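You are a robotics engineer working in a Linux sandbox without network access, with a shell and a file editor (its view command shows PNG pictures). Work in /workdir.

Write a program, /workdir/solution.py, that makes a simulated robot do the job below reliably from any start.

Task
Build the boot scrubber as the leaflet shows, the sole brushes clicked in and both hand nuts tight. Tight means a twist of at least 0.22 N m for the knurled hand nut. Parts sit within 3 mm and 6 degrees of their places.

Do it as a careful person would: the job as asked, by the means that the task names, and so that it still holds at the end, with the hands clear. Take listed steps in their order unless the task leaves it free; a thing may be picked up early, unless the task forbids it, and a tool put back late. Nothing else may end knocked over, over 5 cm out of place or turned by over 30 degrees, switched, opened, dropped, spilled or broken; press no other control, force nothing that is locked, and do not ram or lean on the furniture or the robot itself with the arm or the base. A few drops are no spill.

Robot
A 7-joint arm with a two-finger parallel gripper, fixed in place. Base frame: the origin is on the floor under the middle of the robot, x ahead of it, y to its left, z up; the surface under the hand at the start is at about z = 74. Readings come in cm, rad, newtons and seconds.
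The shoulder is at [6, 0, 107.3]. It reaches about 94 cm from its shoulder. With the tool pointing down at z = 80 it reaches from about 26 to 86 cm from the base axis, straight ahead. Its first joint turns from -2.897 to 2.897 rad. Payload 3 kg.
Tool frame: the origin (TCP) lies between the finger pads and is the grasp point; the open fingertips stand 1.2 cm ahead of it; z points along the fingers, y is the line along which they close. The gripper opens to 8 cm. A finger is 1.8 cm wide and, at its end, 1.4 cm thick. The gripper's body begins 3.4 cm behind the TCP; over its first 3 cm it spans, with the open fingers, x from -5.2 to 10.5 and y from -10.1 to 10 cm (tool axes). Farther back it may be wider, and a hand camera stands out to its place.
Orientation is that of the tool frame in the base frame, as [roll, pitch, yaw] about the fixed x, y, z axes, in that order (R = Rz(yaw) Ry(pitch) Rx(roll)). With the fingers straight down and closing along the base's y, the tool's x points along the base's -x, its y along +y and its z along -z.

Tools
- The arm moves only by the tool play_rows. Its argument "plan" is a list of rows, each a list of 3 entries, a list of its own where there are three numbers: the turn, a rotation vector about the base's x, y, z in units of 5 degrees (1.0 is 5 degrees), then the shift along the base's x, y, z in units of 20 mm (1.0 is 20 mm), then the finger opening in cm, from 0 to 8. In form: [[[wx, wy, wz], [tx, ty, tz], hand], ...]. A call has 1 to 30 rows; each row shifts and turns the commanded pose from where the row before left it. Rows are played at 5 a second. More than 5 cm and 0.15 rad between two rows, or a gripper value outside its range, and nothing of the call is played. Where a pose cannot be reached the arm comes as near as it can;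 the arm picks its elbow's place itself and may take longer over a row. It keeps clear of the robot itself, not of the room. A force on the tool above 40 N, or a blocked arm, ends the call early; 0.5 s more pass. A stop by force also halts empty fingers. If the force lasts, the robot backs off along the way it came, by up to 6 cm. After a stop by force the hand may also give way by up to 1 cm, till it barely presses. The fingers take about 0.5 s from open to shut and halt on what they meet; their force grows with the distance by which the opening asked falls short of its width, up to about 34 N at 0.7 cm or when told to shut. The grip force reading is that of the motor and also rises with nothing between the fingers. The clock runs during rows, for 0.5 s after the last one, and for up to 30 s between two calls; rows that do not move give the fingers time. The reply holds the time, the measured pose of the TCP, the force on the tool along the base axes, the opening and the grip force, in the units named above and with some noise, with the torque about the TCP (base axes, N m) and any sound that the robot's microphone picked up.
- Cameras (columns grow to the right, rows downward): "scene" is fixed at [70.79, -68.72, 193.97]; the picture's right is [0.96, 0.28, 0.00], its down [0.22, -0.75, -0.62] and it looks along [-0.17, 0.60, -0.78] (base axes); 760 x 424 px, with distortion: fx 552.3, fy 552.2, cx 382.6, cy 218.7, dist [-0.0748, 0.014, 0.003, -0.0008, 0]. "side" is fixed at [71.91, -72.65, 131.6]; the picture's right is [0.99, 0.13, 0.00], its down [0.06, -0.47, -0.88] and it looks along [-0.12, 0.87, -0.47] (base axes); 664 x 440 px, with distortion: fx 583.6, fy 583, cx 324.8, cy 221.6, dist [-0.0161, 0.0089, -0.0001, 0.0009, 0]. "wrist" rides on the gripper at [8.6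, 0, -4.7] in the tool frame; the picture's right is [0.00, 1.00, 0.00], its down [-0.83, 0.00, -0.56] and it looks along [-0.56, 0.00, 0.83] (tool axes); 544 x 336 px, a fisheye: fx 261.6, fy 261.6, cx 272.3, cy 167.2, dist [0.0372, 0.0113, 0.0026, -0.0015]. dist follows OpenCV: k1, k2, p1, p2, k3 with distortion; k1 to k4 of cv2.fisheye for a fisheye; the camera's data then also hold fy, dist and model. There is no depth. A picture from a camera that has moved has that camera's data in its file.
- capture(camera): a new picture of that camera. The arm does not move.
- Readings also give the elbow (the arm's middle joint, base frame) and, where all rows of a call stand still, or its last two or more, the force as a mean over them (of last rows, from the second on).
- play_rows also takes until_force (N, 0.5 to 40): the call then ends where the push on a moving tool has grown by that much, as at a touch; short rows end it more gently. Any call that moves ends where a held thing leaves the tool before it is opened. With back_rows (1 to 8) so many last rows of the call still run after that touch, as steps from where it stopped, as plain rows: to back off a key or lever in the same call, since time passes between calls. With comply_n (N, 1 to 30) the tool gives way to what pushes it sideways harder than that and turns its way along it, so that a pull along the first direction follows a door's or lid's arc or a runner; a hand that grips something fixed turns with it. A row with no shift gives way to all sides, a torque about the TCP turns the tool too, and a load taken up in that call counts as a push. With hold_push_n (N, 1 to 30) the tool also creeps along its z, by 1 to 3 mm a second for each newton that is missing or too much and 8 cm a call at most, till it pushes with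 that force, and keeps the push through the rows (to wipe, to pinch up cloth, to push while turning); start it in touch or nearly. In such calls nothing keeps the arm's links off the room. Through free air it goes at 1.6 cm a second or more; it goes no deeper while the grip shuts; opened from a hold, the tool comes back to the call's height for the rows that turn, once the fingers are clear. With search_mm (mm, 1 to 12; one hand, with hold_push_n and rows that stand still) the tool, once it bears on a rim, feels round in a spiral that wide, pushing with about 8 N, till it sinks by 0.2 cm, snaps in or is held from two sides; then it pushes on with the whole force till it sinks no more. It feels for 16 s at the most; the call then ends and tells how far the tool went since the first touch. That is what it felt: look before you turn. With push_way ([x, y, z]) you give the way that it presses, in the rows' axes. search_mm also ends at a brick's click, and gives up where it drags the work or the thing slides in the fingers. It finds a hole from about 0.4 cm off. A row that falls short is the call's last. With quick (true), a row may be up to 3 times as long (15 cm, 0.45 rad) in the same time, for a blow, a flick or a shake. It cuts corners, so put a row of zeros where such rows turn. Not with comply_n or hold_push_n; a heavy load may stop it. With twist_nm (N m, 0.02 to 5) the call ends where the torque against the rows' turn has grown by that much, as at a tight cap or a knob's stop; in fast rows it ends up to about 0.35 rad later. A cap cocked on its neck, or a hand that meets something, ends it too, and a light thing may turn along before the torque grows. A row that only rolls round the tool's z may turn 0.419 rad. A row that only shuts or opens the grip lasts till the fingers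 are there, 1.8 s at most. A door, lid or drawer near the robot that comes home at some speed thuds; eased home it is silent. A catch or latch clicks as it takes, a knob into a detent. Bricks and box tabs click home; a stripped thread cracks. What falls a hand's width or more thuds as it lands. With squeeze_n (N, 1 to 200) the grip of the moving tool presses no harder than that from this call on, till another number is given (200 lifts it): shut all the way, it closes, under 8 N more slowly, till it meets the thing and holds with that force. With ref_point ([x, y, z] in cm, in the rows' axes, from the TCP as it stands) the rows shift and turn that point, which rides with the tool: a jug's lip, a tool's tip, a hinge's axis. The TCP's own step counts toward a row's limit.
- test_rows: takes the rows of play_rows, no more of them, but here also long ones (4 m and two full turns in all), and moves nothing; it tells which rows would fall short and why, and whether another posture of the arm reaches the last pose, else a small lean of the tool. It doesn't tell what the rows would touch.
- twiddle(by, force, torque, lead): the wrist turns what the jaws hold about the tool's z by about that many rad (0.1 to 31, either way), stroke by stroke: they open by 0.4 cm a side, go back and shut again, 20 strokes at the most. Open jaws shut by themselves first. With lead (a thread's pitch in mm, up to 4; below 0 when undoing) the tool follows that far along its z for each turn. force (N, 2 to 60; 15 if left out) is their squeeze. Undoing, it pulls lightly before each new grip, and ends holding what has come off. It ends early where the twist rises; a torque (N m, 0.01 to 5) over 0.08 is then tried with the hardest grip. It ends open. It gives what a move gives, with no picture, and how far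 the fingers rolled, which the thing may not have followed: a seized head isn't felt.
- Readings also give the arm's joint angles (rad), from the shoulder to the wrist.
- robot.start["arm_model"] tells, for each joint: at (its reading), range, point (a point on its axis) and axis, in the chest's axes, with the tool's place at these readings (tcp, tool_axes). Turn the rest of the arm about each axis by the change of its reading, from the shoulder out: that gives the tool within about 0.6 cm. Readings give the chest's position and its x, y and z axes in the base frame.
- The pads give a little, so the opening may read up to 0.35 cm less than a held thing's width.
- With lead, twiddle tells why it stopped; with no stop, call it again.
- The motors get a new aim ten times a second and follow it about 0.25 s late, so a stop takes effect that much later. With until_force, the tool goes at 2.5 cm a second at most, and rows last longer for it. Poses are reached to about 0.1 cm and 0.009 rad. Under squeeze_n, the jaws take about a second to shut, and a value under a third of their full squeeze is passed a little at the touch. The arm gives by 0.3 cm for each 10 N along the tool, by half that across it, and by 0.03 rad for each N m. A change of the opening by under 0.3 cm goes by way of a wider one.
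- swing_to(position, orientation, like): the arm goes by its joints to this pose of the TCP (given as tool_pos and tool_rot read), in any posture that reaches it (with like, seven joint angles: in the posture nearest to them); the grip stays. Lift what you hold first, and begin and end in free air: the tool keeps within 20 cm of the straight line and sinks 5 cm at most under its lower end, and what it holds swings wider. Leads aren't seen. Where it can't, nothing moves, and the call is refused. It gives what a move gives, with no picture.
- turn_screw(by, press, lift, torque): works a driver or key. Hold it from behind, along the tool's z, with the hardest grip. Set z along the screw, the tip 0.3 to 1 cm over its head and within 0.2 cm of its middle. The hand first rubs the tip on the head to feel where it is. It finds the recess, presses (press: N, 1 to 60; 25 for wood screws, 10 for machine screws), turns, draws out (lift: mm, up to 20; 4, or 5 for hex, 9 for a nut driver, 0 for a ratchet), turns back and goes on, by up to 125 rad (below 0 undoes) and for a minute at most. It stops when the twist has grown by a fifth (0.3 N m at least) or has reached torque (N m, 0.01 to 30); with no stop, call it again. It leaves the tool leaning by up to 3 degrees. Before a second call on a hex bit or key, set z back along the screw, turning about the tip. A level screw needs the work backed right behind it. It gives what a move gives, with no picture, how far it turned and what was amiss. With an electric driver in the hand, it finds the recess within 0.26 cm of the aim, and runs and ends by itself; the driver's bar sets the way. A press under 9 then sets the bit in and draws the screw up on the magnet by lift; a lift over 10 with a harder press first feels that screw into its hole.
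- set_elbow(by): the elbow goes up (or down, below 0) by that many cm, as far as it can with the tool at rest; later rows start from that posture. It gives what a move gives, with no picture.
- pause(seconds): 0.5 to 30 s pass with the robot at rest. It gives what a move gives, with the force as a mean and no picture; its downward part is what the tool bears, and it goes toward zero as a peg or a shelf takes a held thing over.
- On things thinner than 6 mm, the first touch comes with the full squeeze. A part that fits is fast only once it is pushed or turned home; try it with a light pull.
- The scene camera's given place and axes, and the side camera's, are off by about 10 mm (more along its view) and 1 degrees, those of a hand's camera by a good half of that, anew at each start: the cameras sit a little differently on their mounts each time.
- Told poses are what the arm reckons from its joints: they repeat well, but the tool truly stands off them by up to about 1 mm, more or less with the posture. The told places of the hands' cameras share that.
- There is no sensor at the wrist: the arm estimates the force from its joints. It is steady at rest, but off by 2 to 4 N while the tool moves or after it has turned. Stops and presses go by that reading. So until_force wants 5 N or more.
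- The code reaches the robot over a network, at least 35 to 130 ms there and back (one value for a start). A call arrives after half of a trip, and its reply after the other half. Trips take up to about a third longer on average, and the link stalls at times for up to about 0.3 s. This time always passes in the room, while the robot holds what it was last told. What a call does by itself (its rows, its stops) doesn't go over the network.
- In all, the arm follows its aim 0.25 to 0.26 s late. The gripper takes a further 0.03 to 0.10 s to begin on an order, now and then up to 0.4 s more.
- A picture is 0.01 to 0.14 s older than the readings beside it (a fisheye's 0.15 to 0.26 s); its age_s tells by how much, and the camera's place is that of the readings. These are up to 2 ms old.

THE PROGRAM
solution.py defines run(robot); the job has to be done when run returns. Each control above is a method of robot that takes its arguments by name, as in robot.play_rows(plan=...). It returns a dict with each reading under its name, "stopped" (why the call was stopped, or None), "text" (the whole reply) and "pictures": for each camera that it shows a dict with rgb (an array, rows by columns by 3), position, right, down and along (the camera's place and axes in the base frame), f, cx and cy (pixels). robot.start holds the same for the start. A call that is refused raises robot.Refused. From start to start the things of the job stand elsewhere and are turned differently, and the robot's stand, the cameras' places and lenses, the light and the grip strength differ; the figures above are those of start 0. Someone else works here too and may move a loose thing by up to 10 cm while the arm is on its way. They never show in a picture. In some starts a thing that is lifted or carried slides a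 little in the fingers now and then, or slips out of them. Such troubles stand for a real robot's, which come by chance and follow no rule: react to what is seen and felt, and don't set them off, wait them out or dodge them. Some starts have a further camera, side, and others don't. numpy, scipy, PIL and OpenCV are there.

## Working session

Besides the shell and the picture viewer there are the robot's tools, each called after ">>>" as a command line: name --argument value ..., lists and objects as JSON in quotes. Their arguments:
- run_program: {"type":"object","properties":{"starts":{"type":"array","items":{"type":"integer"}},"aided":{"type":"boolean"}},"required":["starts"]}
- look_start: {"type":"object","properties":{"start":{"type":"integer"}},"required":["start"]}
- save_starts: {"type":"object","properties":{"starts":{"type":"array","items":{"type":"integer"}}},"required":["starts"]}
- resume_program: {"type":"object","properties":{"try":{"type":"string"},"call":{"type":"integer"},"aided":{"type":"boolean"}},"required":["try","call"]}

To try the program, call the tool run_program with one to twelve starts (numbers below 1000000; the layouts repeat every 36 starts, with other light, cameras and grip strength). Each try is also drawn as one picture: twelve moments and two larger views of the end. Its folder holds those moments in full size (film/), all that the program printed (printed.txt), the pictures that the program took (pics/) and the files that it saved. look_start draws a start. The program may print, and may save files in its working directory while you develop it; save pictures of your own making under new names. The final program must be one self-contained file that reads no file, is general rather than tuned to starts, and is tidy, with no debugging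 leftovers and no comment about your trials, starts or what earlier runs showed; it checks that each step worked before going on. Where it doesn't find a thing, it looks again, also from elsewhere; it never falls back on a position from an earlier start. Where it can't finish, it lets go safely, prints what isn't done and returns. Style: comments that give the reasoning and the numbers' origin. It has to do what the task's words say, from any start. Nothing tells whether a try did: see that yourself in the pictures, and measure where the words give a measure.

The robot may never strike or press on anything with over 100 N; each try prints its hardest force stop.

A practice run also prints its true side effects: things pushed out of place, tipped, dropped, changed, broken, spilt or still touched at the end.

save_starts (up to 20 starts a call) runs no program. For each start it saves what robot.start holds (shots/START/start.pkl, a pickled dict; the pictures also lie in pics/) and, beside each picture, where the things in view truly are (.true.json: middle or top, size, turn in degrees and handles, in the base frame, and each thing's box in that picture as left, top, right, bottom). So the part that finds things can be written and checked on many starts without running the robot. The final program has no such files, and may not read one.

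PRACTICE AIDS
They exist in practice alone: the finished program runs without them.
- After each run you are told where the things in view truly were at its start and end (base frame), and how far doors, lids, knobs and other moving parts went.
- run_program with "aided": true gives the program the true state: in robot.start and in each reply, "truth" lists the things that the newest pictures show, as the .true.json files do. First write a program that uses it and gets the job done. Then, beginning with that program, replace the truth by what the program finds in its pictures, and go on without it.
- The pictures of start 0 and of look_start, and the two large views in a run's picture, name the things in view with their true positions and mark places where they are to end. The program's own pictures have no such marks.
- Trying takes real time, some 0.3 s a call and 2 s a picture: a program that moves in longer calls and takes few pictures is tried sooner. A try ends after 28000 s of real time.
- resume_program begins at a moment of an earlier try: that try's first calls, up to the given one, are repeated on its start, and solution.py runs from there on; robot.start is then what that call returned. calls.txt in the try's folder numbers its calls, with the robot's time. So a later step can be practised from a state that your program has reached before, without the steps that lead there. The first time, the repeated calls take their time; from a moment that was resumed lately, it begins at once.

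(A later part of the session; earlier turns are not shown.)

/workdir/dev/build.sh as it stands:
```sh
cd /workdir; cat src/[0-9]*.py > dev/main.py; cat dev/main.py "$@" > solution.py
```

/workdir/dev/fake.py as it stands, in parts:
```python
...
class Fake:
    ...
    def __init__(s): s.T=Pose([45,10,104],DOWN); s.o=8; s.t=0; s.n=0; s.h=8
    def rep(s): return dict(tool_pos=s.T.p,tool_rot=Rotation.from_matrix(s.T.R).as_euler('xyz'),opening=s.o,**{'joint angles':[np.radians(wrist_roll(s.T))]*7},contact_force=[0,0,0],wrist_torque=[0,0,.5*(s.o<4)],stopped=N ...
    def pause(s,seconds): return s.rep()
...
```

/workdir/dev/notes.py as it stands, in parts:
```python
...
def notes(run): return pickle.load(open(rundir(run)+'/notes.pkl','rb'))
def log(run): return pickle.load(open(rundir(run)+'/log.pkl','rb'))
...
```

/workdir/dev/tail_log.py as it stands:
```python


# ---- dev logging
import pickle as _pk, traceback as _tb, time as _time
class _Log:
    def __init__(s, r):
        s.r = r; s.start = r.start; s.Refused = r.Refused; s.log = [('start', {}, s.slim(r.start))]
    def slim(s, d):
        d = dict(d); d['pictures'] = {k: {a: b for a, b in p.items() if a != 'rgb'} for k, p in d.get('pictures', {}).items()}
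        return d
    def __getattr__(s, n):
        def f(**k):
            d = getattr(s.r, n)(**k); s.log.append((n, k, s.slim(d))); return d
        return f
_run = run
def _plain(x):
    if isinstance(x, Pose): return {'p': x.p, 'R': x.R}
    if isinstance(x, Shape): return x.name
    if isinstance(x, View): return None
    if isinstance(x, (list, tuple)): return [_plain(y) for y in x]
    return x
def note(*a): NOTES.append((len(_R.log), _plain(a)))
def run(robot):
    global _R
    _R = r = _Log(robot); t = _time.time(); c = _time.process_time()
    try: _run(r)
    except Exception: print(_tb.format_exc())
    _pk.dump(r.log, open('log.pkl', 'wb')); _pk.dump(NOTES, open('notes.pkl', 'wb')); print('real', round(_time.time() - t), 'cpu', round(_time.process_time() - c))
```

>>> resume_program --try "016_start47" --call 78

```text
start 47: the program ran to its end; ended at 135 s after 7 calls; force stops 0; side effects: none; picture: runs/017_start47/film.png
truly, at the start (base frame, cm): spacer sleeve middle [38.1, -42.0, 75.6], turned 178.0 degrees; bristle ring middle [27.8, 10.8, 75.5], turned 16.0 degrees; bristle ring middle [55.2, 8.8, 75.8], turned -102.0 degrees; bristle ring middle [44.6, 10.1, 75.8], turned -159.0 degrees; spacer sleeve middle [58.3, -41.7, 75.6], turned 179.0 degrees; bristle ring middle [31.6, 32.1, 75.2], turned 2.0 degrees; bristle ring middle [57.2, 22.2, 75.8], turned 57.0 degrees; bristle ring middle [27.9, 19.8, 75.5], turned 94.0 degrees; mud bar middle [33.0, -38.0, 76.8], turned -90.0 degrees; sole brush middle [60.8, -52.4, 75.9], turned 0.0 degrees; sole brush middle [47.3, -37.5, 76.5], turned 169.0 degrees; sole brush middle [67.6, -33.8, 75.9], turned 72.0 degrees; sole brush middle [48.0, -46.3, 76.5], turned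 170.0 degrees; knurled hand nut middle [63.1, -8.6, 75.0], turned 17.0 degrees; knurled hand nut middle [49.7, -28.3, 75.6], turned -58.0 degrees
truly, at the end (base frame, cm): spacer sleeve middle [38.1, -42.0, 75.6], turned 178.0 degrees; bristle ring middle [27.8, 10.8, 75.5], turned 16.0 degrees; bristle ring middle [55.2, 8.8, 75.8], turned -102.0 degrees; bristle ring middle [44.6, 10.1, 75.8], turned -159.0 degrees; spacer sleeve middle [58.3, -41.7, 75.6], turned 179.0 degrees; bristle ring middle [31.6, 32.1, 75.2], turned 2.0 degrees; bristle ring middle [57.2, 22.2, 75.8], turned 57.0 degrees; bristle ring middle [27.9, 19.8, 75.5], turned 94.0 degrees; mud bar middle [33.0, -38.0, 76.8], turned -90.0 degrees; sole brush middle [60.8, -52.4, 75.9], turned 0.0 degrees; sole brush middle [56.6, -11.0, 77.3], turned -90.0 degrees; sole brush middle [50.9, -11.0, 77.3], turned 90.0 degrees; sole brush middle [48.0, -46.3, 76.5], turned 170.0 degrees; knurled hand nut middle [63.1, -8.6, 75.0], turned 17.0 degrees; knurled hand nut middle [49.7, -28.3, 75.6], turned -58.0 degrees; boot scrubber plate middle [45.5, -11.0, 80.3], turned -90.0 degrees
[-163.80863363  -98.77792388   95.62665601  103.4761778    99.98113525
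   86.57392284  -78.49521793] True
[ 37.  -34.  113.2] [-2.51 -1.29  1.05  2.14  1.03  1.83 -0.83] 128.5 None 
[ 37.  -34.  113.2] [-1.34 -0.34  0.46  2.24  0.15  1.22 -0.13] 130.9 None 
[ 37.  -34.  113.3] [-0.88 -0.31  0.04  2.24  0.01  1.21 -0.01] 132.4 None 
[-50.19110285 -17.58980431   2.40642274 128.39984189   0.5729578
  69.21330165  -0.51566202] False
[ 48.  -46.   83.1] [-0.87  0.56  0.04  1.93 -0.03  0.64 -0.82] 135.3 None
```

```bash
cd /workdir && sh dev/build.sh dev/tail_tumble.py dev/tail_log.py && cd dev && export OMP_NUM_THREADS=1 && sed -i "s/\[np.radians(wrist_roll(s.T))\]\*7/[0]*6+[np.radians(wrist_roll(s.T))]/" fake.py && timeout 500 python fake.py 2 016_start12 016_start15 2>&1 | tail -20
```

```text
start12 sole brush 183 cpu4 g16/40 down t90/50 g8/44 down t0/46 g0/0
start12 spacer sleeve 248 cpu6 g13/31 down t27/57 g0/0
start12 yellow ring 403 cpu6 g11/58 down t9/23 g0/0
start12 hand nut 633 cpu5 g12/6 down t48/48 g1/48
start12 mud bar 700 cpu3 g17/20 down t90/70 g6/44 down t0/46 g0/0
start15 sole brush 132 cpu3 g17/20 down t90/70 g3/70
the fingers cannot get at a spacer sleeve set()
start15 red ring 263 cpu7 g11/22 down t9/59 g0/0
start15 blue ring 327 cpu9 g12/14 down t18/58 g0/0
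start15 yellow ring 415 cpu8 g11/58 down t9/23 g0/0
start15 hand nut 636 cpu10 g13/10 down t48/52 g2/10
start15 mud bar 720 cpu3 g17/20 down t90/70 g3/70 down t0/20 g0/0
```

>>> run_program --starts '[12,61,1,15,47,10,11,25,33,59]' --aided true

```text
start 12: the program ran to its end; ended at 943 s after 538 calls; force stops 11, the hardest at 50 N; side effects: none; picture: runs/018_start12/film.png
truly, at the start (base frame, cm): spacer sleeve middle [65.4, -4.1, 75.0], turned -86.0 degrees; bristle ring middle [45.1, 26.7, 75.8], turned 31.0 degrees; bristle ring middle [56.1, 12.4, 75.8], turned 54.0 degrees; bristle ring middle [29.4, 26.5, 75.6], turned 105.0 degrees; spacer sleeve middle [79.2, -37.4, 75.0], turned -26.0 degrees; bristle ring middle [41.9, 12.2, 75.8], turned -168.0 degrees; bristle ring middle [56.6, 22.0, 75.8], turned -40.0 degrees; bristle ring middle [28.5, 6.9, 75.6], turned 36.0 degrees; mud bar middle [33.0, -38.0, 76.8], turned -90.0 degrees; sole brush middle [58.4, -49.2, 76.5], turned 104.0 degrees; sole brush middle [47.5, -47.5, 76.5], turned -12.0 degrees; sole brush middle [30.1, -47.5, 76.5], turned -176.0 degrees; sole brush middle [38.9, -43.0, 76.5], turned -90.0 degrees; knurled hand nut middle [57.5, -36.1, 75.6], turned -101.0 degrees; knurled hand nut middle [30.9, -26.8, 75.6], turned 107.0 degrees; boot scrubber plate middle [45.5, -11.0, 80.3], turned -90.0 degrees
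truly, at the end (base frame, cm): spacer sleeve middle [48.1, -19.0, 76.4], turned 148.0 degrees; bristle ring middle [48.1, -19.0, 78.6], turned -53.0 degrees; bristle ring middle [48.1, -19.0, 81.0], turned 152.0 degrees; bristle ring middle [48.0, -1.5, 83.3], turned 12.0 degrees; spacer sleeve middle [47.9, -1.5, 76.4], turned 27.0 degrees; bristle ring middle [48.0, -1.4, 78.6], turned 153.0 degrees; bristle ring middle [48.0, -1.4, 81.0], turned -72.0 degrees; bristle ring middle [48.1, -19.0, 83.3], turned 2.0 degrees; mud bar middle [33.0, -38.0, 76.8], turned -90.0 degrees; sole brush middle [50.9, -10.2, 77.3], turned 91.0 degrees; sole brush middle [56.6, -10.2, 77.3], turned -90.0 degrees; sole brush middle [45.2, -10.3, 77.3], turned -90.0 degrees; sole brush middle [39.5, -10.3, 77.3], turned -90.0 degrees; knurled hand nut middle [47.9, -1.5, 85.6], turned 144.0 degrees; knurled hand nut middle [30.9, -26.8, 75.6], turned 107.0 degrees; boot scrubber plate middle [45.5, -10.3, 80.3], turned -90.0 degrees
eeve: it could not be gripped as its place needs.
Trouble with a blue ring: TUMBLED.
Trouble with a hand nut: TUMBLED.
Trouble with a hand nut: the wrist stopped as it turned (stopped in row 10: the force on the tool passed its limit at 40 N (the readings are from after the stop); the commanded pose is now the measured one).
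Trouble with a hand nut: the wrist stopped as it turned (stopped in row 7: the force on the tool passed its limit at 40 N (the readings are from after the stop); the commanded pose is now the measured one).
Trouble with a hand nut: the wrist stopped as it turned (stopped in row 11: the force on the tool passed its limit at 40 N (the readings are from after the stop); the commanded pose is now the measured one).
Trouble with a hand nut: the wrist stopped as it turned (stopped in row 8: the force on the tool passed its limit at 40 N (the readings are from after the stop); the commanded pose is now the measured one).
Trouble with a hand nut: the wrist stopped as it turned (stopped in row 8: the force on the tool passed its limit at 40 N (the readings are from after the stop); the commanded pose is now the measured one).
Trouble with a hand nut: the wrist stopped as it turned (stopped in row 11: the force on the tool passed its limit at 40 N (the readings are from after the stop); the commanded pose is now the measured one).
Trouble with a hand nut: the wrist stopped as it turned (stopped in row 9: the force on the tool passed its limit at 40 N (the readings are from after the stop); the commanded pose is now the measured one).
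Trouble with a hand nut: the wrist stopped as it turned (stopped in row 4: the force on the tool passed its limit at 50 N (the readings are from after the stop); the commanded pose is now the measured one).
Trouble with a hand nut: the wrist stopped as it turned (stopped in row 10: the force on the tool passed its limit at 40 N (the readings are from after the stop); the commanded pose is now the measured one).
Trouble with a hand nut: the wrist stopped as it turned (stopped in row 4: the force on the tool passed its limit at 40 N (the readings are from after the stop); the commanded pose is now the measured one).
Trouble with a hand nut: the wrist stopped as it turned (stopped in row 4: the force on the tool passed its limit at 40 N (the readings are from after the stop); the commanded pose is now the measured one).
Stopped: a hand nut could not be fitted. Not fitted: hand nut, hand nut, mud bar.
real 1451 cpu 124

start 61: the program ran to its end; ended at 1614 s after 2737 calls; force stops 0; side effects: none; picture: runs/018_start61/film.png
truly, at the start (base frame, cm): spacer sleeve middle [80.8, 8.9, 75.6], turned 125.0 degrees; bristle ring middle [52.1, 59.3, 75.2], turned -130.0 degrees; bristle ring middle [21.4, 35.5, 75.8], turned -134.0 degrees; bristle ring middle [22.2, 57.2, 75.2], turned 58.0 degrees; spacer sleeve middle [93.6, 6.9, 75.0], turned 148.0 degrees; bristle ring middle [37.0, 44.9, 75.8], turned 148.0 degrees; bristle ring middle [39.4, 61.2, 75.7], turned 50.0 degrees; bristle ring middle [16.1, 49.5, 75.2], turned -44.0 degrees; mud bar middle [64.3, -3.5, 76.8], turned -45.0 degrees; sole brush middle [88.7, 13.6, 76.3], turned -25.0 degrees; sole brush middle [54.4, 2.3, 76.5], turned -128.0 degrees; sole brush middle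 [84.8, 2.9, 76.5], turned -134.0 degrees; sole brush middle [73.0, 2.0, 76.5], turned 96.0 degrees; knurled hand nut middle [69.7, 36.9, 75.0], turned -39.0 degrees; knurled hand nut middle [65.8, 7.8, 75.6], turned -144.0 degrees; boot scrubber plate middle [54.1, 24.4, 80.3], turned -45.0 degrees
truly, at the end (base frame, cm): spacer sleeve middle [49.7, 32.4, 76.4], turned -40.0 degrees; bristle ring middle [62.1, 20.0, 78.6], turned -166.0 degrees; bristle ring middle [49.7, 32.4, 81.0], turned 127.0 degrees; bristle ring middle [49.6, 32.4, 83.3], turned 7.0 degrees; spacer sleeve middle [62.1, 20.0, 76.4], turned 96.0 degrees; bristle ring middle [49.6, 32.4, 78.6], turned 110.0 degrees; bristle ring middle [62.1, 20.0, 81.0], turned -84.0 degrees; bristle ring middle [62.1, 20.0, 83.3], turned -112.0 degrees; mud bar middle [35.4, 28.5, 74.9], turned 53.0 degrees; sole brush middle [53.9, 24.2, 77.3], turned -45.0 degrees; sole brush middle [49.9, 20.2, 77.3], turned 135.0 degrees; sole brush middle [57.9, 28.3, 77.3], turned -45.0 degrees; sole brush middle [62.0, 32.3, 77.3], turned 135.0 degrees; knurled hand nut middle [62.1, 20.0, 85.6], turned -77.0 degrees; knurled hand nut middle [49.6, 32.4, 85.6], turned -111.0 degrees; boot scrubber plate middle [54.1, 24.4, 80.3], turned -45.0 degrees
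Trouble with a sole brush: TUMBLED.
Trouble with a sole brush: it is not where it was seen.
Trouble with a sole brush: the hand would have no room at its place.
Trouble with a sole brush: it slipped out of the fingers.
Trouble with a sole brush: it could not be gripped as its place needs.
Trouble with a sole brush: it could not be gripped as its place needs.
Trouble with a spacer sleeve: TUMBLED.
Trouble with a red ring: it slipped out of the fingers.
Trouble with a blue ring: TUMBLED.
Trouble with a blue ring: it could not be gripped as its place needs.
Trouble with a hand nut: TUMBLED.
Trouble with a mud bar: it slipped out of the fingers.
Trouble with a mud bar: the fingers closed to 0.0 cm.
Trouble with a mud bar: the fingers closed to 0.0 cm.
Trouble with a mud bar: the fingers closed to 0.0 cm.
Trouble with a mud bar: the fingers closed to 0.0 cm.
Trouble with a mud bar: the fingers closed to 0.0 cm.
Trouble with a mud bar: the fingers closed to 0.0 cm.
Trouble with a mud bar: the fingers closed to 0.0 cm.
A view is left out: there is no way for the hand to get there.
A view is left out: there is no way for the hand to get there.
A view is left out: there is no way for the hand to get there.
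Trouble with a mud bar: the fingers closed to 0.0 cm.
A view is left out: there is no way for the hand to get there.
A view is left out: there is no way for the hand to get there.
A view is left out: there is no way for the hand to get there.
Trouble with a mud bar: the fingers closed to 0.0 cm.
A view is left out: there is no way for the hand to get there.
A view is left out: there is no way for the hand to get there.
A view is left out: there is no way for the hand to get there.
Trouble with a mud bar: the fingers closed to 0.0 cm.
A view is left out: there is no way for the hand to get there.
A view is left out: there is no way for the hand to get there.
A view is left out: there is no way for the hand to get there.
Trouble with a mud bar: the fingers closed to 0.0 cm.
Stopped: a mud bar could not be fitted. Not fitted: mud bar.
real 2348 cpu 206

start 1: the program ran to its end; ended at 723 s after 360 calls; force stops 0; side effects: none; picture: runs/018_start1/film.png
truly, at the start (base frame, cm): spacer sleeve middle [32.8, 39.5, 75.6], turned -159.0 degrees; bristle ring middle [13.6, 60.4, 75.2], turned 129.0 degrees; bristle ring middle [42.2, 51.6, 75.7], turned -128.0 degrees; bristle ring middle [41.4, 67.6, 75.2], turned -153.0 degrees; spacer sleeve middle [52.8, 14.3, 75.6], turned 89.0 degrees; bristle ring middle [21.5, 40.9, 75.8], turned -112.0 degrees; bristle ring middle [7.8, 44.8, 75.8], turned -21.0 degrees; bristle ring middle [14.7, 34.4, 75.7], turned -29.0 degrees; mud bar middle [53.7, 0.0, 76.8], turned -45.0 degrees; sole brush middle [70.7, 26.7, 75.9], turned -47.0 degrees; sole brush middle [67.2, 16.8, 76.5], turned 143.0 degrees; sole brush middle [65.8, 5.0, 76.5], turned -45.0 degrees; sole brush middle [61.4, 0.6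, 76.5], turned -45.0 degrees; knurled hand nut middle [78.7, 12.5, 75.6], turned 131.0 degrees; knurled hand nut middle [45.4, 1.6, 75.0], turned -14.0 degrees; boot scrubber plate middle [43.5, 27.9, 80.3], turned -45.0 degrees
truly, at the end (base frame, cm): spacer sleeve middle [32.8, 39.5, 75.6], turned -159.0 degrees; bristle ring middle [13.6, 60.4, 75.2], turned 129.0 degrees; bristle ring middle [42.2, 51.6, 75.7], turned -128.0 degrees; bristle ring middle [41.4, 67.6, 75.2], turned -153.0 degrees; spacer sleeve middle [52.8, 14.3, 75.6], turned 89.0 degrees; bristle ring middle [21.5, 40.9, 75.8], turned -111.0 degrees; bristle ring middle [7.8, 44.8, 75.8], turned -21.0 degrees; bristle ring middle [14.7, 34.4, 75.7], turned -29.0 degrees; mud bar middle [53.7, 0.0, 76.8], turned -45.0 degrees; sole brush middle [51.3, 35.8, 77.3], turned -45.0 degrees; sole brush middle [47.3, 31.7, 77.3], turned -45.0 degrees; sole brush middle [64.0, 3.3, 76.7], turned -46.0 degrees; sole brush middle [61.4, 0.6, 76.5], turned -46.0 degrees; knurled hand nut middle [78.7, 12.5, 75.6], turned 131.0 degrees; knurled hand nut middle [45.4, 1.6, 75.0], turned -14.0 degrees; leaflet middle [72.4, 49.1, 87.3], turned -55.0 degrees
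Trouble with a sole brush: it slipped out of the fingers.
Trouble with a sole brush: it slipped out of the fingers.
Trouble with a sole brush: it could not be gripped as its place needs.
Trouble with a sole brush: it slipped out of the fingers.
Trouble with a sole brush: it could not be gripped as its place needs.
Trouble with a sole brush: it could not be gripped as its place needs.
Trouble with a sole brush: it is not where it was seen.
Trouble with a sole brush: it is not where it was seen.
Trouble with a sole brush: it is not where it was seen.
Trouble with a sole brush: it is not where it was seen.
Trouble with a sole brush: it is not where it was seen.
Trouble with a sole brush: it could not be gripped as its place needs.
Trouble with a sole brush: the hand would have no room at its place.
Stopped: the fingers cannot get at a sole brush. Not fitted: sole brush, sole brush, spacer sleeve, spacer sleeve, red ring, red ring, blue ring, blue ring, yellow ring, yellow ring, hand nut, hand nut, mud bar.
real 857 cpu 231

start 15: the program ran to its end; ended at 1112 s after 700 calls; force stops 0; side effects: none; picture: runs/018_start15/film.png
truly, at the start (base frame, cm): spacer sleeve middle [42.4, -31.7, 75.0], turned -145.0 degrees; bristle ring middle [51.6, 43.9, 75.8], turned -120.0 degrees; bristle ring middle [64.5, 30.5, 75.8], turned 79.0 degrees; bristle ring middle [36.7, 41.9, 75.8], turned 149.0 degrees; spacer sleeve middle [68.1, 12.0, 75.0], turned 162.0 degrees; bristle ring middle [52.1, 33.4, 75.8], turned 8.0 degrees; bristle ring middle [43.6, 55.1, 75.2], turned -87.0 degrees; bristle ring middle [32.7, 27.2, 75.5], turned -46.0 degrees; mud bar middle [38.0, -18.0, 76.8], turned -90.0 degrees; sole brush middle [79.3, -22.2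, 75.9], turned -49.0 degrees; sole brush middle [62.0, -29.5, 76.5], turned -87.0 degrees; sole brush middle [51.2, -32.6, 75.9], turned 173.0 degrees; sole brush middle [63.0, -12.5, 76.5], turned 77.0 degrees; knurled hand nut middle [52.3, -16.8, 75.6], turned -114.0 degrees; knurled hand nut middle [30.6, 13.3, 75.0], turned 36.0 degrees; boot scrubber plate middle [50.5, 9.0, 80.3], turned -90.0 degrees
truly, at the end (base frame, cm): spacer sleeve middle [52.9, 0.2, 76.4], turned -153.0 degrees; bristle ring middle [53.0, 0.2, 78.6], turned 179.0 degrees; bristle ring middle [53.0, 0.2, 81.0], turned -87.0 degrees; bristle ring middle [53.0, 17.8, 83.3], turned 105.0 degrees; spacer sleeve middle [53.0, 17.8, 76.4], turned 159.0 degrees; bristle ring middle [52.9, 17.8, 78.6], turned -23.0 degrees; bristle ring middle [53.0, 17.8, 81.0], turned -135.0 degrees; bristle ring middle [52.9, 0.2, 83.3], turned -125.0 degrees; mud bar middle [38.9, 9.0, 77.6], turned -90.0 degrees; sole brush middle [44.5, 9.0, 77.3], turned 90.0 degrees; sole brush middle [50.2, 9.0, 77.3], turned -90.0 degrees; sole brush middle [55.9, 9.0, 77.3], turned -90.0 degrees; sole brush middle [61.6, 9.0, 77.3], turned 90.0 degrees; knurled hand nut middle [53.0, 17.8, 85.6], turned 139.0 degrees; knurled hand nut middle [53.0, 0.2, 85.6], turned -28.0 degrees; boot scrubber plate middle [50.5, 9.0, 80.3], turned -90.0 degrees
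Trouble with a sole brush: TUMBLED.
Trouble with a spacer sleeve: TUMBLED.
Trouble with a spacer sleeve: it could not be gripped as its place needs.
Trouble with a blue ring: TUMBLED.
Trouble with a hand nut: TUMBLED.
Trouble with a mud bar: TUMBLED.
Trouble with a mud bar: it could not be gripped as its place needs.
Trouble with a mud bar: it did not stand level, and cannot be measured in the fingers.
The arm stays as it is: it found no way there; nothing moved
Trouble with a mud bar: it is not to be seen in its place.
Trouble with a mud bar: it is not to be seen in its place.
The boot scrubber is built.
real 1798 cpu 101

start 47: the program ran to its end; ended at 1431 s after 908 calls; force stops 0; side effects: none; picture: runs/018_start47/film.png
truly, at the start (base frame, cm): spacer sleeve middle [38.1, -42.0, 75.6], turned 178.0 degrees; bristle ring middle [27.8, 10.8, 75.5], turned 16.0 degrees; bristle ring middle [55.2, 8.8, 75.8], turned -102.0 degrees; bristle ring middle [44.6, 10.1, 75.8], turned -159.0 degrees; spacer sleeve middle [58.3, -41.7, 75.6], turned 179.0 degrees; bristle ring middle [31.6, 32.1, 75.2], turned 2.0 degrees; bristle ring middle [57.2, 22.2, 75.8], turned 57.0 degrees; bristle ring middle [27.9, 19.8, 75.5], turned 94.0 degrees; mud bar middle [33.0, -38.0, 76.8], turned -90.0 degrees; sole brush middle [60.8, -52.4, 75.9], turned 0.0 degrees; sole brush middle [47.3, -37.5, 76.5], turned 169.0 degrees; sole brush middle [67.6, -33.8, 75.9], turned 72.0 degrees; sole brush middle [48.0, -46.3, 76.5], turned 170.0 degrees; knurled hand nut middle [63.1, -8.6, 75.0], turned 17.0 degrees; knurled hand nut middle [49.7, -28.3, 75.6], turned -58.0 degrees
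truly, at the end (base frame, cm): spacer sleeve middle [48.2, -2.2, 76.4], turned -143.0 degrees; bristle ring middle [47.9, -19.8, 78.6], turned -61.0 degrees; bristle ring middle [47.8, -19.8, 81.0], turned -168.0 degrees; bristle ring middle [48.2, -2.3, 83.3], turned -174.0 degrees; spacer sleeve middle [47.9, -19.8, 76.4], turned -98.0 degrees; bristle ring middle [48.2, -2.2, 78.6], turned -33.0 degrees; bristle ring middle [48.2, -2.2, 81.0], turned 45.0 degrees; bristle ring middle [47.9, -19.8, 83.3], turned 16.0 degrees; mud bar middle [54.3, -38.2, 81.1], turned -120.0 degrees; sole brush middle [39.5, -10.9, 77.3], turned 89.0 degrees; sole brush middle [45.2, -11.0, 77.3], turned -91.0 degrees; sole brush middle [50.9, -11.1, 77.3], turned 89.0 degrees; sole brush middle [56.6, -11.2, 77.3], turned -91.0 degrees; knurled hand nut middle [47.8, -19.8, 85.6], turned -49.0 degrees; knurled hand nut middle [48.2, -2.2, 85.6], turned -72.0 degrees; boot scrubber plate middle [45.5, -11.0, 80.3], turned -91.0 degrees
no tumble sole brush
Trouble with a sole brush: it has turned in the fingers.
Trouble with a spacer sleeve: TUMBLED.
Trouble with a spacer sleeve: it slipped out of the fingers.
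Trouble with a spacer sleeve: it could not be gripped as its place needs.
Trouble with a red ring: it is not where it was seen.
Trouble with a blue ring: TUMBLED.
no tumble hand nut
Trouble with a mud bar: TUMBLED.
Trouble with a mud bar: it could not be gripped as its place needs.
Trouble with a mud bar: it could not be gripped as its place needs.
Trouble with a mud bar: it is not where it was seen.
Trouble with a mud bar: it is not where it was seen.
Trouble with a mud bar: it is not where it was seen.
Trouble with a mud bar: it is not where it was seen.
Trouble with a mud bar: it is not where it was seen.
Trouble with a mud bar: it is not where it was seen.
Trouble with a mud bar: it is not where it was seen.
Trouble with a mud bar: it is not where it was seen.
Trouble with a mud bar: it is not where it was seen.
Stopped: a mud bar could not be fitted. Not fitted: mud bar.
real 2189 cpu 172

start 10: the program ran to its end; ended at 1404 s after 795 calls; force stops 0; side effects: none; picture: runs/018_start10/film.png
truly, at the start (base frame, cm): spacer sleeve middle [63.2, 35.6, 75.0], turned 26.0 degrees; bristle ring middle [28.6, 40.7, 75.8], turned 138.0 degrees; bristle ring middle [19.5, 27.7, 75.5], turned 140.0 degrees; bristle ring middle [40.1, 45.3, 75.8], turned 148.0 degrees; spacer sleeve middle [94.0, 6.8, 75.0], turned -11.0 degrees; bristle ring middle [39.0, 34.4, 75.8], turned -64.0 degrees; bristle ring middle [50.3, 55.9, 75.2], turned 141.0 degrees; bristle ring middle [30.4, 53.0, 75.8], turned 169.0 degrees; mud bar middle [60.8, -7.1, 76.8], turned -45.0 degrees; sole brush middle [82.3, -0.1, 76.5], turned -63.0 degrees; sole brush middle [89.1, 16.7, 75.9], turned -116.0 degrees; sole brush middle [76.0, -7.0, 76.5], turned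 138.0 degrees; sole brush middle [73.2, 11.2, 76.5], turned 23.0 degrees; knurled hand nut middle [72.4, -15.5, 75.0], turned -3.0 degrees; knurled hand nut middle [57.1, 3.8, 75.6], turned 110.0 degrees; boot scrubber plate middle [50.6, 20.9, 80.3], turned -45.0 degrees
truly, at the end (base frame, cm): spacer sleeve middle [71.6, 0.6, 75.8], turned -165.0 degrees; bristle ring middle [46.1, 28.9, 76.6], turned 88.0 degrees; bristle ring middle [58.5, 16.5, 81.0], turned 74.0 degrees; bristle ring middle [58.5, 16.5, 83.3], turned 111.0 degrees; spacer sleeve middle [58.6, 16.5, 76.4], turned 95.0 degrees; bristle ring middle [58.6, 16.5, 78.6], turned -97.0 degrees; bristle ring middle [46.1, 28.9, 79.0], turned 3.0 degrees; bristle ring middle [46.1, 28.9, 81.4], turned 108.0 degrees; mud bar middle [42.4, 12.8, 77.6], turned 135.0 degrees; sole brush middle [54.4, 24.8, 77.3], turned -45.0 degrees; sole brush middle [46.3, 16.7, 77.3], turned -45.0 degrees; sole brush middle [50.3, 20.7, 77.3], turned 135.0 degrees; sole brush middle [58.4, 28.8, 77.3], turned -45.0 degrees; knurled hand nut middle [46.1, 28.9, 85.6], turned 9.0 degrees; knurled hand nut middle [58.5, 16.5, 85.6], turned -66.0 degrees; boot scrubber plate middle [50.6, 20.9, 80.3], turned -45.0 degrees
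Trouble with a sole brush: it slipped out of the fingers.
Trouble with a sole brush: TUMBLED.
Trouble with a sole brush: the hand would have no room at its place.
Trouble with a spacer sleeve: TUMBLED.
Trouble with a blue ring: TUMBLED.
Trouble with a blue ring: it is not to be seen in its place.
Trouble with a hand nut: it slipped out of the fingers.
Trouble with a hand nut: it could not be gripped as its place needs.
Trouble with a hand nut: it could not be gripped as its place needs.
Trouble with a mud bar: TUMBLED.
Trouble with a mud bar: it could not be gripped as its place needs.
Trouble with a mud bar: it slipped out of the fingers.
Trouble with a mud bar: it could not be gripped as its place needs.
Trouble with a mud bar: it could not be gripped as its place needs.
Trouble with a mud bar: it could not be gripped as its place needs.
Trouble with a mud bar: it could not be gripped as its place needs.
Trouble with a mud bar: it did not stand level, and cannot be measured in the fingers.
The boot scrubber is built.
real 2015 cpu 173

start 11: the program ran to its end; ended at 1255 s after 708 calls; force stops 0; side effects: none; picture: runs/018_start11/film.png
truly, at the start (base frame, cm): spacer sleeve middle [38.1, -42.0, 75.6], turned 178.0 degrees; bristle ring middle [27.8, 10.8, 75.5], turned 16.0 degrees; bristle ring middle [55.2, 8.8, 75.8], turned -102.0 degrees; bristle ring middle [44.6, 10.1, 75.8], turned -159.0 degrees; spacer sleeve middle [58.3, -41.7, 75.6], turned 179.0 degrees; bristle ring middle [31.6, 32.1, 75.2], turned 2.0 degrees; bristle ring middle [57.2, 22.2, 75.8], turned 57.0 degrees; bristle ring middle [27.9, 19.8, 75.5], turned 94.0 degrees; mud bar middle [33.0, -38.0, 76.8], turned -90.0 degrees; sole brush middle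 [60.8, -52.5, 75.9], turned 0.0 degrees; sole brush middle [47.3, -37.5, 76.5], turned 169.0 degrees; sole brush middle [67.5, -33.8, 75.9], turned 72.0 degrees; sole brush middle [48.0, -46.3, 76.5], turned 170.0 degrees; knurled hand nut middle [63.1, -8.6, 75.0], turned 17.0 degrees; knurled hand nut middle [49.7, -28.3, 75.6], turned -59.0 degrees; boot scrubber plate middle [45.5, -11.0, 80.3], turned -90.0 degrees
truly, at the end (base frame, cm): spacer sleeve middle [48.0, -2.1, 76.4], turned -136.0 degrees; bristle ring middle [48.0, -19.7, 78.6], turned -61.0 degrees; bristle ring middle [48.0, -2.2, 81.0], turned 89.0 degrees; bristle ring middle [47.9, -2.1, 83.3], turned 164.0 degrees; spacer sleeve middle [48.0, -19.7, 76.4], turned -15.0 degrees; bristle ring middle [48.0, -2.1, 78.6], turned -15.0 degrees; bristle ring middle [48.1, -19.7, 81.0], turned -23.0 degrees; bristle ring middle [48.0, -19.7, 83.3], turned 31.0 degrees; mud bar middle [54.3, -38.0, 81.1], turned 10.0 degrees; sole brush middle [45.2, -10.9, 77.3], turned 90.0 degrees; sole brush middle [39.5, -10.9, 77.3], turned 90.0 degrees; sole brush middle [50.9, -10.9, 77.3], turned 90.0 degrees; sole brush middle [56.6, -10.9, 77.3], turned -90.0 degrees; knurled hand nut middle [48.0, -2.1, 85.6], turned -12.0 degrees; knurled hand nut middle [48.0, -19.7, 85.6], turned -78.0 degrees; boot scrubber plate middle [45.5, -10.9, 80.3], turned -90.0 degrees
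Trouble with a sole brush: it slipped out of the fingers.
Trouble with a spacer sleeve: TUMBLED.
Trouble with a spacer sleeve: it could not be gripped as its place needs.
Trouble with a blue ring: TUMBLED.
no tumble hand nut
Trouble with a mud bar: TUMBLED.
Trouble with a mud bar: it could not be gripped as its place needs.
Trouble with a mud bar: it could not be gripped as its place needs.
Trouble with a mud bar: it could not be gripped as its place needs.
Trouble with a mud bar: it is not where it was seen.
Trouble with a mud bar: it is not where it was seen.
Trouble with a mud bar: it is not where it was seen.
Trouble with a mud bar: it is not where it was seen.
Trouble with a mud bar: it is not where it was seen.
Trouble with a mud bar: it is not where it was seen.
Trouble with a mud bar: it is not where it was seen.
Trouble with a mud bar: it is not where it was seen.
Stopped: a mud bar could not be fitted. Not fitted: mud bar.
real 1791 cpu 179

start 25: the program ran to its end; ended at 1290 s after 745 calls; force stops 0; side effects: none; picture: runs/018_start25/film.png
truly, at the start (base frame, cm): spacer sleeve middle [80.8, 8.9, 75.6], turned 125.0 degrees; bristle ring middle [52.1, 59.3, 75.2], turned -130.0 degrees; bristle ring middle [21.4, 35.5, 75.8], turned -134.0 degrees; bristle ring middle [22.2, 57.2, 75.2], turned 58.0 degrees; spacer sleeve middle [93.6, 6.9, 75.0], turned 148.0 degrees; bristle ring middle [37.0, 44.9, 75.8], turned 148.0 degrees; bristle ring middle [39.4, 61.2, 75.7], turned 50.0 degrees; bristle ring middle [16.1, 49.5, 75.2], turned -44.0 degrees; mud bar middle [64.3, -3.5, 76.8], turned -45.0 degrees; sole brush middle [88.7, 13.6, 76.3], turned -25.0 degrees; sole brush middle [54.4, 2.3, 76.5], turned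 -128.0 degrees; sole brush middle [84.8, 2.9, 76.5], turned -134.0 degrees; sole brush middle [73.0, 2.0, 76.5], turned 96.0 degrees; knurled hand nut middle [69.7, 36.9, 75.0], turned -39.0 degrees; knurled hand nut middle [65.8, 7.8, 75.6], turned -144.0 degrees; boot scrubber plate middle [54.1, 24.4, 80.3], turned -45.0 degrees
truly, at the end (base frame, cm): spacer sleeve middle [62.1, 19.9, 76.4], turned 145.0 degrees; bristle ring middle [62.2, 19.9, 78.6], turned -166.0 degrees; bristle ring middle [62.1, 19.9, 81.0], turned 114.0 degrees; bristle ring middle [49.7, 32.4, 83.3], turned 8.0 degrees; spacer sleeve middle [49.6, 32.4, 76.4], turned 124.0 degrees; bristle ring middle [49.7, 32.4, 78.6], turned 113.0 degrees; bristle ring middle [49.7, 32.4, 81.0], turned -86.0 degrees; bristle ring middle [62.1, 20.0, 83.3], turned -128.0 degrees; mud bar middle [46.0, 16.4, 77.6], turned -45.0 degrees; sole brush middle [49.9, 20.2, 77.3], turned -45.0 degrees; sole brush middle [57.9, 28.2, 77.3], turned 135.0 degrees; sole brush middle [53.9, 24.2, 77.3], turned -45.0 degrees; sole brush middle [62.0, 32.3, 77.3], turned 135.0 degrees; knurled hand nut middle [62.1, 20.0, 85.6], turned -78.0 degrees; knurled hand nut middle [49.7, 32.4, 85.6], turned -76.0 degrees; boot scrubber plate middle [54.1, 24.4, 80.3], turned -45.0 degrees
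Trouble with a sole brush: TUMBLED.
Trouble with a spacer sleeve: TUMBLED.
Trouble with a spacer sleeve: it could not be gripped as its place needs.
Trouble with a blue ring: TUMBLED.
Trouble with a hand nut: TUMBLED.
Trouble with a mud bar: TUMBLED.
Trouble with a mud bar: it could not be gripped as its place needs.
Trouble with a mud bar: it could not be gripped as its place needs.
Trouble with a mud bar: it could not be gripped as its place needs.
Trouble with a mud bar: it could not be gripped as its place needs.
Trouble with a mud bar: it could not be gripped as its place needs.
Trouble with a mud bar: it could not be gripped as its place needs.
Trouble with a mud bar: it could not be gripped as its place needs.
Trouble with a mud bar: it did not stand level, and cannot be measured in the fingers.
The boot scrubber is built.
real 1862 cpu 166

start 33: the program ran to its end; ended at 761 s after 431 calls; force stops 0; side effects: none; picture: runs/018_start33/film.png
truly, at the start (base frame, cm): spacer sleeve middle [61.2, 1.3, 75.0], turned -82.0 degrees; bristle ring middle [46.3, 70.2, 75.2], turned 127.0 degrees; bristle ring middle [26.7, 60.3, 75.7], turned -6.0 degrees; bristle ring middle [19.9, 45.2, 75.8], turned 179.0 degrees; spacer sleeve middle [92.6, 11.4, 75.0], turned -30.0 degrees; bristle ring middle [35.2, 51.5, 75.8], turned 69.0 degrees; bristle ring middle [40.4, 45.3, 75.8], turned -136.0 degrees; bristle ring middle [29.6, 37.5, 75.8], turned 154.0 degrees; mud bar middle [64.3, 3.5, 76.8], turned -45.0 degrees; sole brush middle [74.2, 37.9, 75.9], turned 136.0 degrees; sole brush middle [86.8, 19.9, 76.5], turned -47.0 degrees; sole brush middle [78.5, 1.1, 76.5], turned 137.0 degrees; sole brush middle [69.8, 21.8,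 76.5], turned -103.0 degrees; knurled hand nut middle [37.4, 22.4, 75.0], turned 57.0 degrees; knurled hand nut middle [68.4, 8.8, 75.6], turned 86.0 degrees; boot scrubber plate middle [54.1, 31.5, 80.3], turned -45.0 degrees
truly, at the end (base frame, cm): spacer sleeve middle [61.2, 1.3, 75.0], turned -82.0 degrees; bristle ring middle [46.3, 70.2, 75.2], turned 127.0 degrees; bristle ring middle [26.6, 60.3, 75.7], turned -6.0 degrees; bristle ring middle [19.9, 45.2, 75.8], turned 180.0 degrees; spacer sleeve middle [92.6, 11.4, 75.0], turned -30.0 degrees; bristle ring middle [35.2, 51.5, 75.8], turned 69.0 degrees; bristle ring middle [40.4, 45.3, 75.8], turned -135.0 degrees; bristle ring middle [29.6, 37.5, 75.8], turned 154.0 degrees; mud bar middle [64.4, 3.5, 76.8], turned -45.0 degrees; sole brush middle [53.9, 31.3, 77.3], turned 135.0 degrees; sole brush middle [68.9, 20.7, 79.4], turned 146.0 degrees; sole brush middle [61.9, 39.3, 77.3], turned -45.0 degrees; sole brush middle [57.9, 35.3, 77.3], turned -45.0 degrees; knurled hand nut middle [37.4, 22.4, 75.0], turned 57.0 degrees; knurled hand nut middle [68.4, 8.8, 75.6], turned 86.0 degrees; boot scrubber plate middle [54.1, 31.5, 80.3], turned -45.0 degrees
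Trouble with a sole brush: TUMBLED.
Trouble with a sole brush: it slipped out of the fingers.
Trouble with a sole brush: it could not be gripped as its place needs.
Trouble with a sole brush: it could not be gripped as its place needs.
Trouble with a sole brush: it could not be gripped as its place needs.
Trouble with a sole brush: it could not be gripped as its place needs.
Trouble with a sole brush: it could not be gripped as its place needs.
Trouble with a sole brush: it could not be gripped as its place needs.
Trouble with a sole brush: it could not be gripped as its place needs.
Trouble with a sole brush: it could not be gripped as its place needs.
Trouble with a sole brush: it could not be gripped as its place needs.
Trouble with a sole brush: it could not be gripped as its place needs.
Trouble with a sole brush: it could not be gripped as its place needs.
Trouble with a sole brush: it could not be gripped as its place needs.
Trouble with a sole brush: it could not be gripped as its place needs.
Stopped: a sole brush could not be fitted. Not fitted: sole brush, spacer sleeve, spacer sleeve, red ring, red ring, blue ring, blue ring, yellow ring, yellow ring, hand nut, hand nut, mud bar.
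real 842 cpu 109

start 59: the program ran to its end; ended at 548 s after 297 calls; force stops 0; side effects: none; picture: runs/018_start59/film.png
truly, at the start (base frame, cm): spacer sleeve middle [72.3, 32.1, 75.6], turned -46.0 degrees; bristle ring middle [32.0, 49.6, 75.8], turned 97.0 degrees; bristle ring middle [39.7, 57.3, 75.8], turned -155.0 degrees; bristle ring middle [15.3, 51.5, 75.8], turned 180.0 degrees; spacer sleeve middle [77.4, 33.7, 75.0], turned 112.0 degrees; bristle ring middle [37.7, 70.6, 75.6], turned -176.0 degrees; bristle ring middle [21.8, 69.1, 75.2], turned -12.0 degrees; bristle ring middle [23.3, 37.7, 75.5], turned -162.0 degrees; mud bar middle [60.8, 7.1, 76.8], turned -45.0 degrees; sole brush middle [81.9, 15.8, 76.5], turned 102.0 degrees; sole brush middle [88.3, 26.7, 75.9], turned -66.0 degrees; sole brush middle [45.2, 15.1, 75.9], turned -44.0 degrees; sole brush middle [77.4, 8.3, 76.5], turned -65.0 degrees; knurled hand nut middle [68.6, 21.8, 75.6], turned -131.0 degrees; knurled hand nut middle [55.2, 16.1, 75.6], turned -13.0 degrees; boot scrubber plate middle [50.6, 35.0, 80.3], turned -45.0 degrees
truly, at the end (base frame, cm): spacer sleeve middle [72.3, 32.1, 75.6], turned -47.0 degrees; bristle ring middle [32.0, 49.6, 75.8], turned 97.0 degrees; bristle ring middle [39.7, 57.3, 75.8], turned -155.0 degrees; bristle ring middle [15.3, 51.6, 75.8], turned 180.0 degrees; spacer sleeve middle [77.4, 33.7, 75.0], turned 112.0 degrees; bristle ring middle [37.7, 70.6, 75.6], turned -176.0 degrees; bristle ring middle [21.8, 69.1, 75.2], turned -12.0 degrees; bristle ring middle [23.3, 37.7, 75.5], turned -162.0 degrees; mud bar middle [60.8, 7.1, 76.8], turned -45.0 degrees; sole brush middle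 [58.4, 42.9, 77.3], turned 135.0 degrees; sole brush middle [50.3, 34.8, 77.3], turned -45.0 degrees; sole brush middle [75.4, 14.1, 79.4], turned -56.0 degrees; sole brush middle [54.4, 38.8, 77.3], turned -45.0 degrees; knurled hand nut middle [68.6, 21.8, 75.6], turned -131.0 degrees; knurled hand nut middle [55.2, 16.1, 75.6], turned -13.0 degrees; boot scrubber plate middle [50.6, 35.0, 80.3], turned -45.0 degrees
Trouble with a sole brush: TUMBLED.
Trouble with a sole brush: it could not be gripped as its place needs.
Trouble with a sole brush: it could not be gripped as its place needs.
Trouble with a sole brush: the arm stopped on its way (None).
Trouble with a sole brush: the arm stopped on its way (None).
Trouble with a sole brush: the arm stopped on its way (None).
Trouble with a sole brush: the arm stopped on its way (None).
Trouble with a sole brush: the arm stopped on its way (None).
Trouble with a sole brush: the arm stopped on its way (None).
Trouble with a sole brush: the arm stopped on its way (None).
Trouble with a sole brush: the arm stopped on its way (None).
Trouble with a sole brush: the arm stopped on its way (None).
Trouble with a sole brush: the arm stopped on its way (None).
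Trouble with a sole brush: the arm stopped on its way (None).
Stopped: a sole brush could not be fitted. Not fitted: sole brush, spacer sleeve, spacer sleeve, red ring, red ring, blue ring, blue ring, yellow ring, yellow ring, hand nut, hand nut, mud bar.
real 549 cpu 74
```

```bash
cd /workdir/dev && export OMP_NUM_THREADS=1 && python notes.py 018_start12 close,grip,down,trouble,check,lower,held,plate,stroke,tighten,search 380 460 | cut -c1-130 | tail -28; python - <<'E'
from notes import *
L=log('018_start12')
i0=[i for i,n in notes('018_start12') if n[0]=='trouble' and 'wrist' in n[2]][0]
for i in range(i0-14,i0+16):
    n,k,d=L[i]
    if n=='play_rows': print(i,len(k['plan']),np.round(d['tool_pos'],2),np.round(d['joint angles'],2),d['opening'],d['contact_force'],(d['stopped'] or '')[:30], 'short' in d['text'])
E
```

```text
381 lower 0.60 True [0.04 0.02 0.72] [-0.3 -2. 0.3]
386 stroke [-0.15 0.1 0. ] [-7.9 2.2 1.9]
390 stroke [ 0.03 -0.1 0. ] [-0.1 0.5 0. ]
394 stroke [-0.03 0. 0. ] [-3. 1.9 2. ]
398 stroke [ 0.04 -0.04 0. ] [ 0. -0.4 -2.3]
402 stroke [-0.03 0.05 0. ] [0.9 0.2 0.2]
406 stroke [ 0.01 -0.03 0. ] [ 1.2 0.2 -0.6]
410 stroke [0.02 0.01 0. ] [-1.1 -0.6 -0.7]
414 stroke [-0.03 0.01 0. ] [0. 0.6 0.6]
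432 tighten 0.46 0.30
436 stroke [ 0. -0.05 0. ] [-0.3 -1.9 0.2]
455 tighten 0.51 0.17
458 trouble hand nut the wrist stopped as it turned (stopped in row 10: the force on the tool passed its limit at 40 N (the readin
447 1 [48.   -2.01 86.44] [-0.13  0.04  0.08  2.66 -0.01  0.44 -3.09] 3.63 [-1.4, 1.8, -1.5]  False
451 2 [48.03 -2.02 86.52] [-0.13  0.04  0.08  2.66 -0.01  0.44 -3.07] 5.32 [-1.1, 2.7, -0.9]  False
455 2 [48.07 -2.19 86.53] [-0.14  0.04  0.09  2.66 -0.01  0.44 -3.3 ] 5.32 [-1.6, 2.8, -1.2]  False
456 2 [48.07 -2.01 86.55] [-0.14  0.04  0.09  2.66 -0.01  0.44 -3.3 ] 3.76 [-1.3, 6.1, -1.1]  False
457 13 [48.02 -1.96 86.41] [-0.04  0.04 -0.    2.66  0.    0.44 -0.63] 3.76 [-3.1, -2.8, -1.1] stopped in row 10: the force o False
458 2 [48.03 -1.96 86.42] [-0.04  0.04 -0.    2.66  0.    0.44 -0.63] 4.35 [-1.7, -2.5, -1.4]  False
459 5 [48.   -2.   90.92] [-0.04 -0.08 -0.01  2.66 -0.    0.57 -0.63] 4.35 [-2.0, -2.0, -1.6]  False
460 3 [48.01 -1.99 93.9 ] [-0.04 -0.16 -0.01  2.64 -0.    0.66 -0.63] 4.35 [-1.5, -4.1, -2.1]  False
462 9 [48.22 -2.12 86.7 ] [-0.13  0.04  0.08  2.66 -0.01  0.45 -3.3 ] 4.35 [-1.8, 3.8, -1.1]  False
463 2 [48.19 -1.97 86.7 ] [-0.13  0.04  0.08  2.66 -0.01  0.45 -3.29] 3.76 [-1.0, 7.1, -0.5]  False
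464 13 [48.06 -2.13 86.71] [ 0.04  0.04 -0.08  2.66 -0.    0.45  1.42] 3.76 [-9.1, -12.2, 3.1]  False
465 2 [48.05 -2.14 86.7 ] [ 0.04  0.04 -0.08  2.66 -0.    0.45  1.42] 5.36 [-0.9, -8.8, -1.9]  False
466 13 [48.13 -2.1  86.7 ] [-0.12  0.04  0.07  2.66 -0.    0.45 -3.3 ] 5.36 [0.4, 2.0, -1.5]  False
467 2 [48.1  -1.87 86.71] [-0.12  0.04  0.07  2.66 -0.    0.45 -3.3 ] 3.74 [-2.5, 11.8, -0.3]  False
468 13 [48.01 -1.93 86.71] [-0.06  0.04  0.01  2.66  0.01  0.44 -1.5 ] 3.7 [-2.4, 1.3, -2.3] stopped in row 7: the force on False
469 2 [48.01 -1.93 86.71] [-0.06  0.04  0.01  2.66  0.01  0.44 -1.51] 4.31 [-1.1, 0.5, -2.0]  False
470 4 [48.   -1.93 90.9 ] [-0.06 -0.08  0.01  2.66  0.01  0.57 -1.51] 4.31 [-2.3, 1.4, -1.6]  False
471 3 [48.   -1.93 93.96] [-0.06 -0.16  0.01  2.64  0.01  0.66 -1.51] 4.31 [-2.0, 0.2, -2.3]  False
473 7 [48.18 -2.1  86.68] [-0.12  0.04  0.07  2.66 -0.01  0.44 -3.28] 4.31 [-2.9, 3.3, -1.4]  False
```

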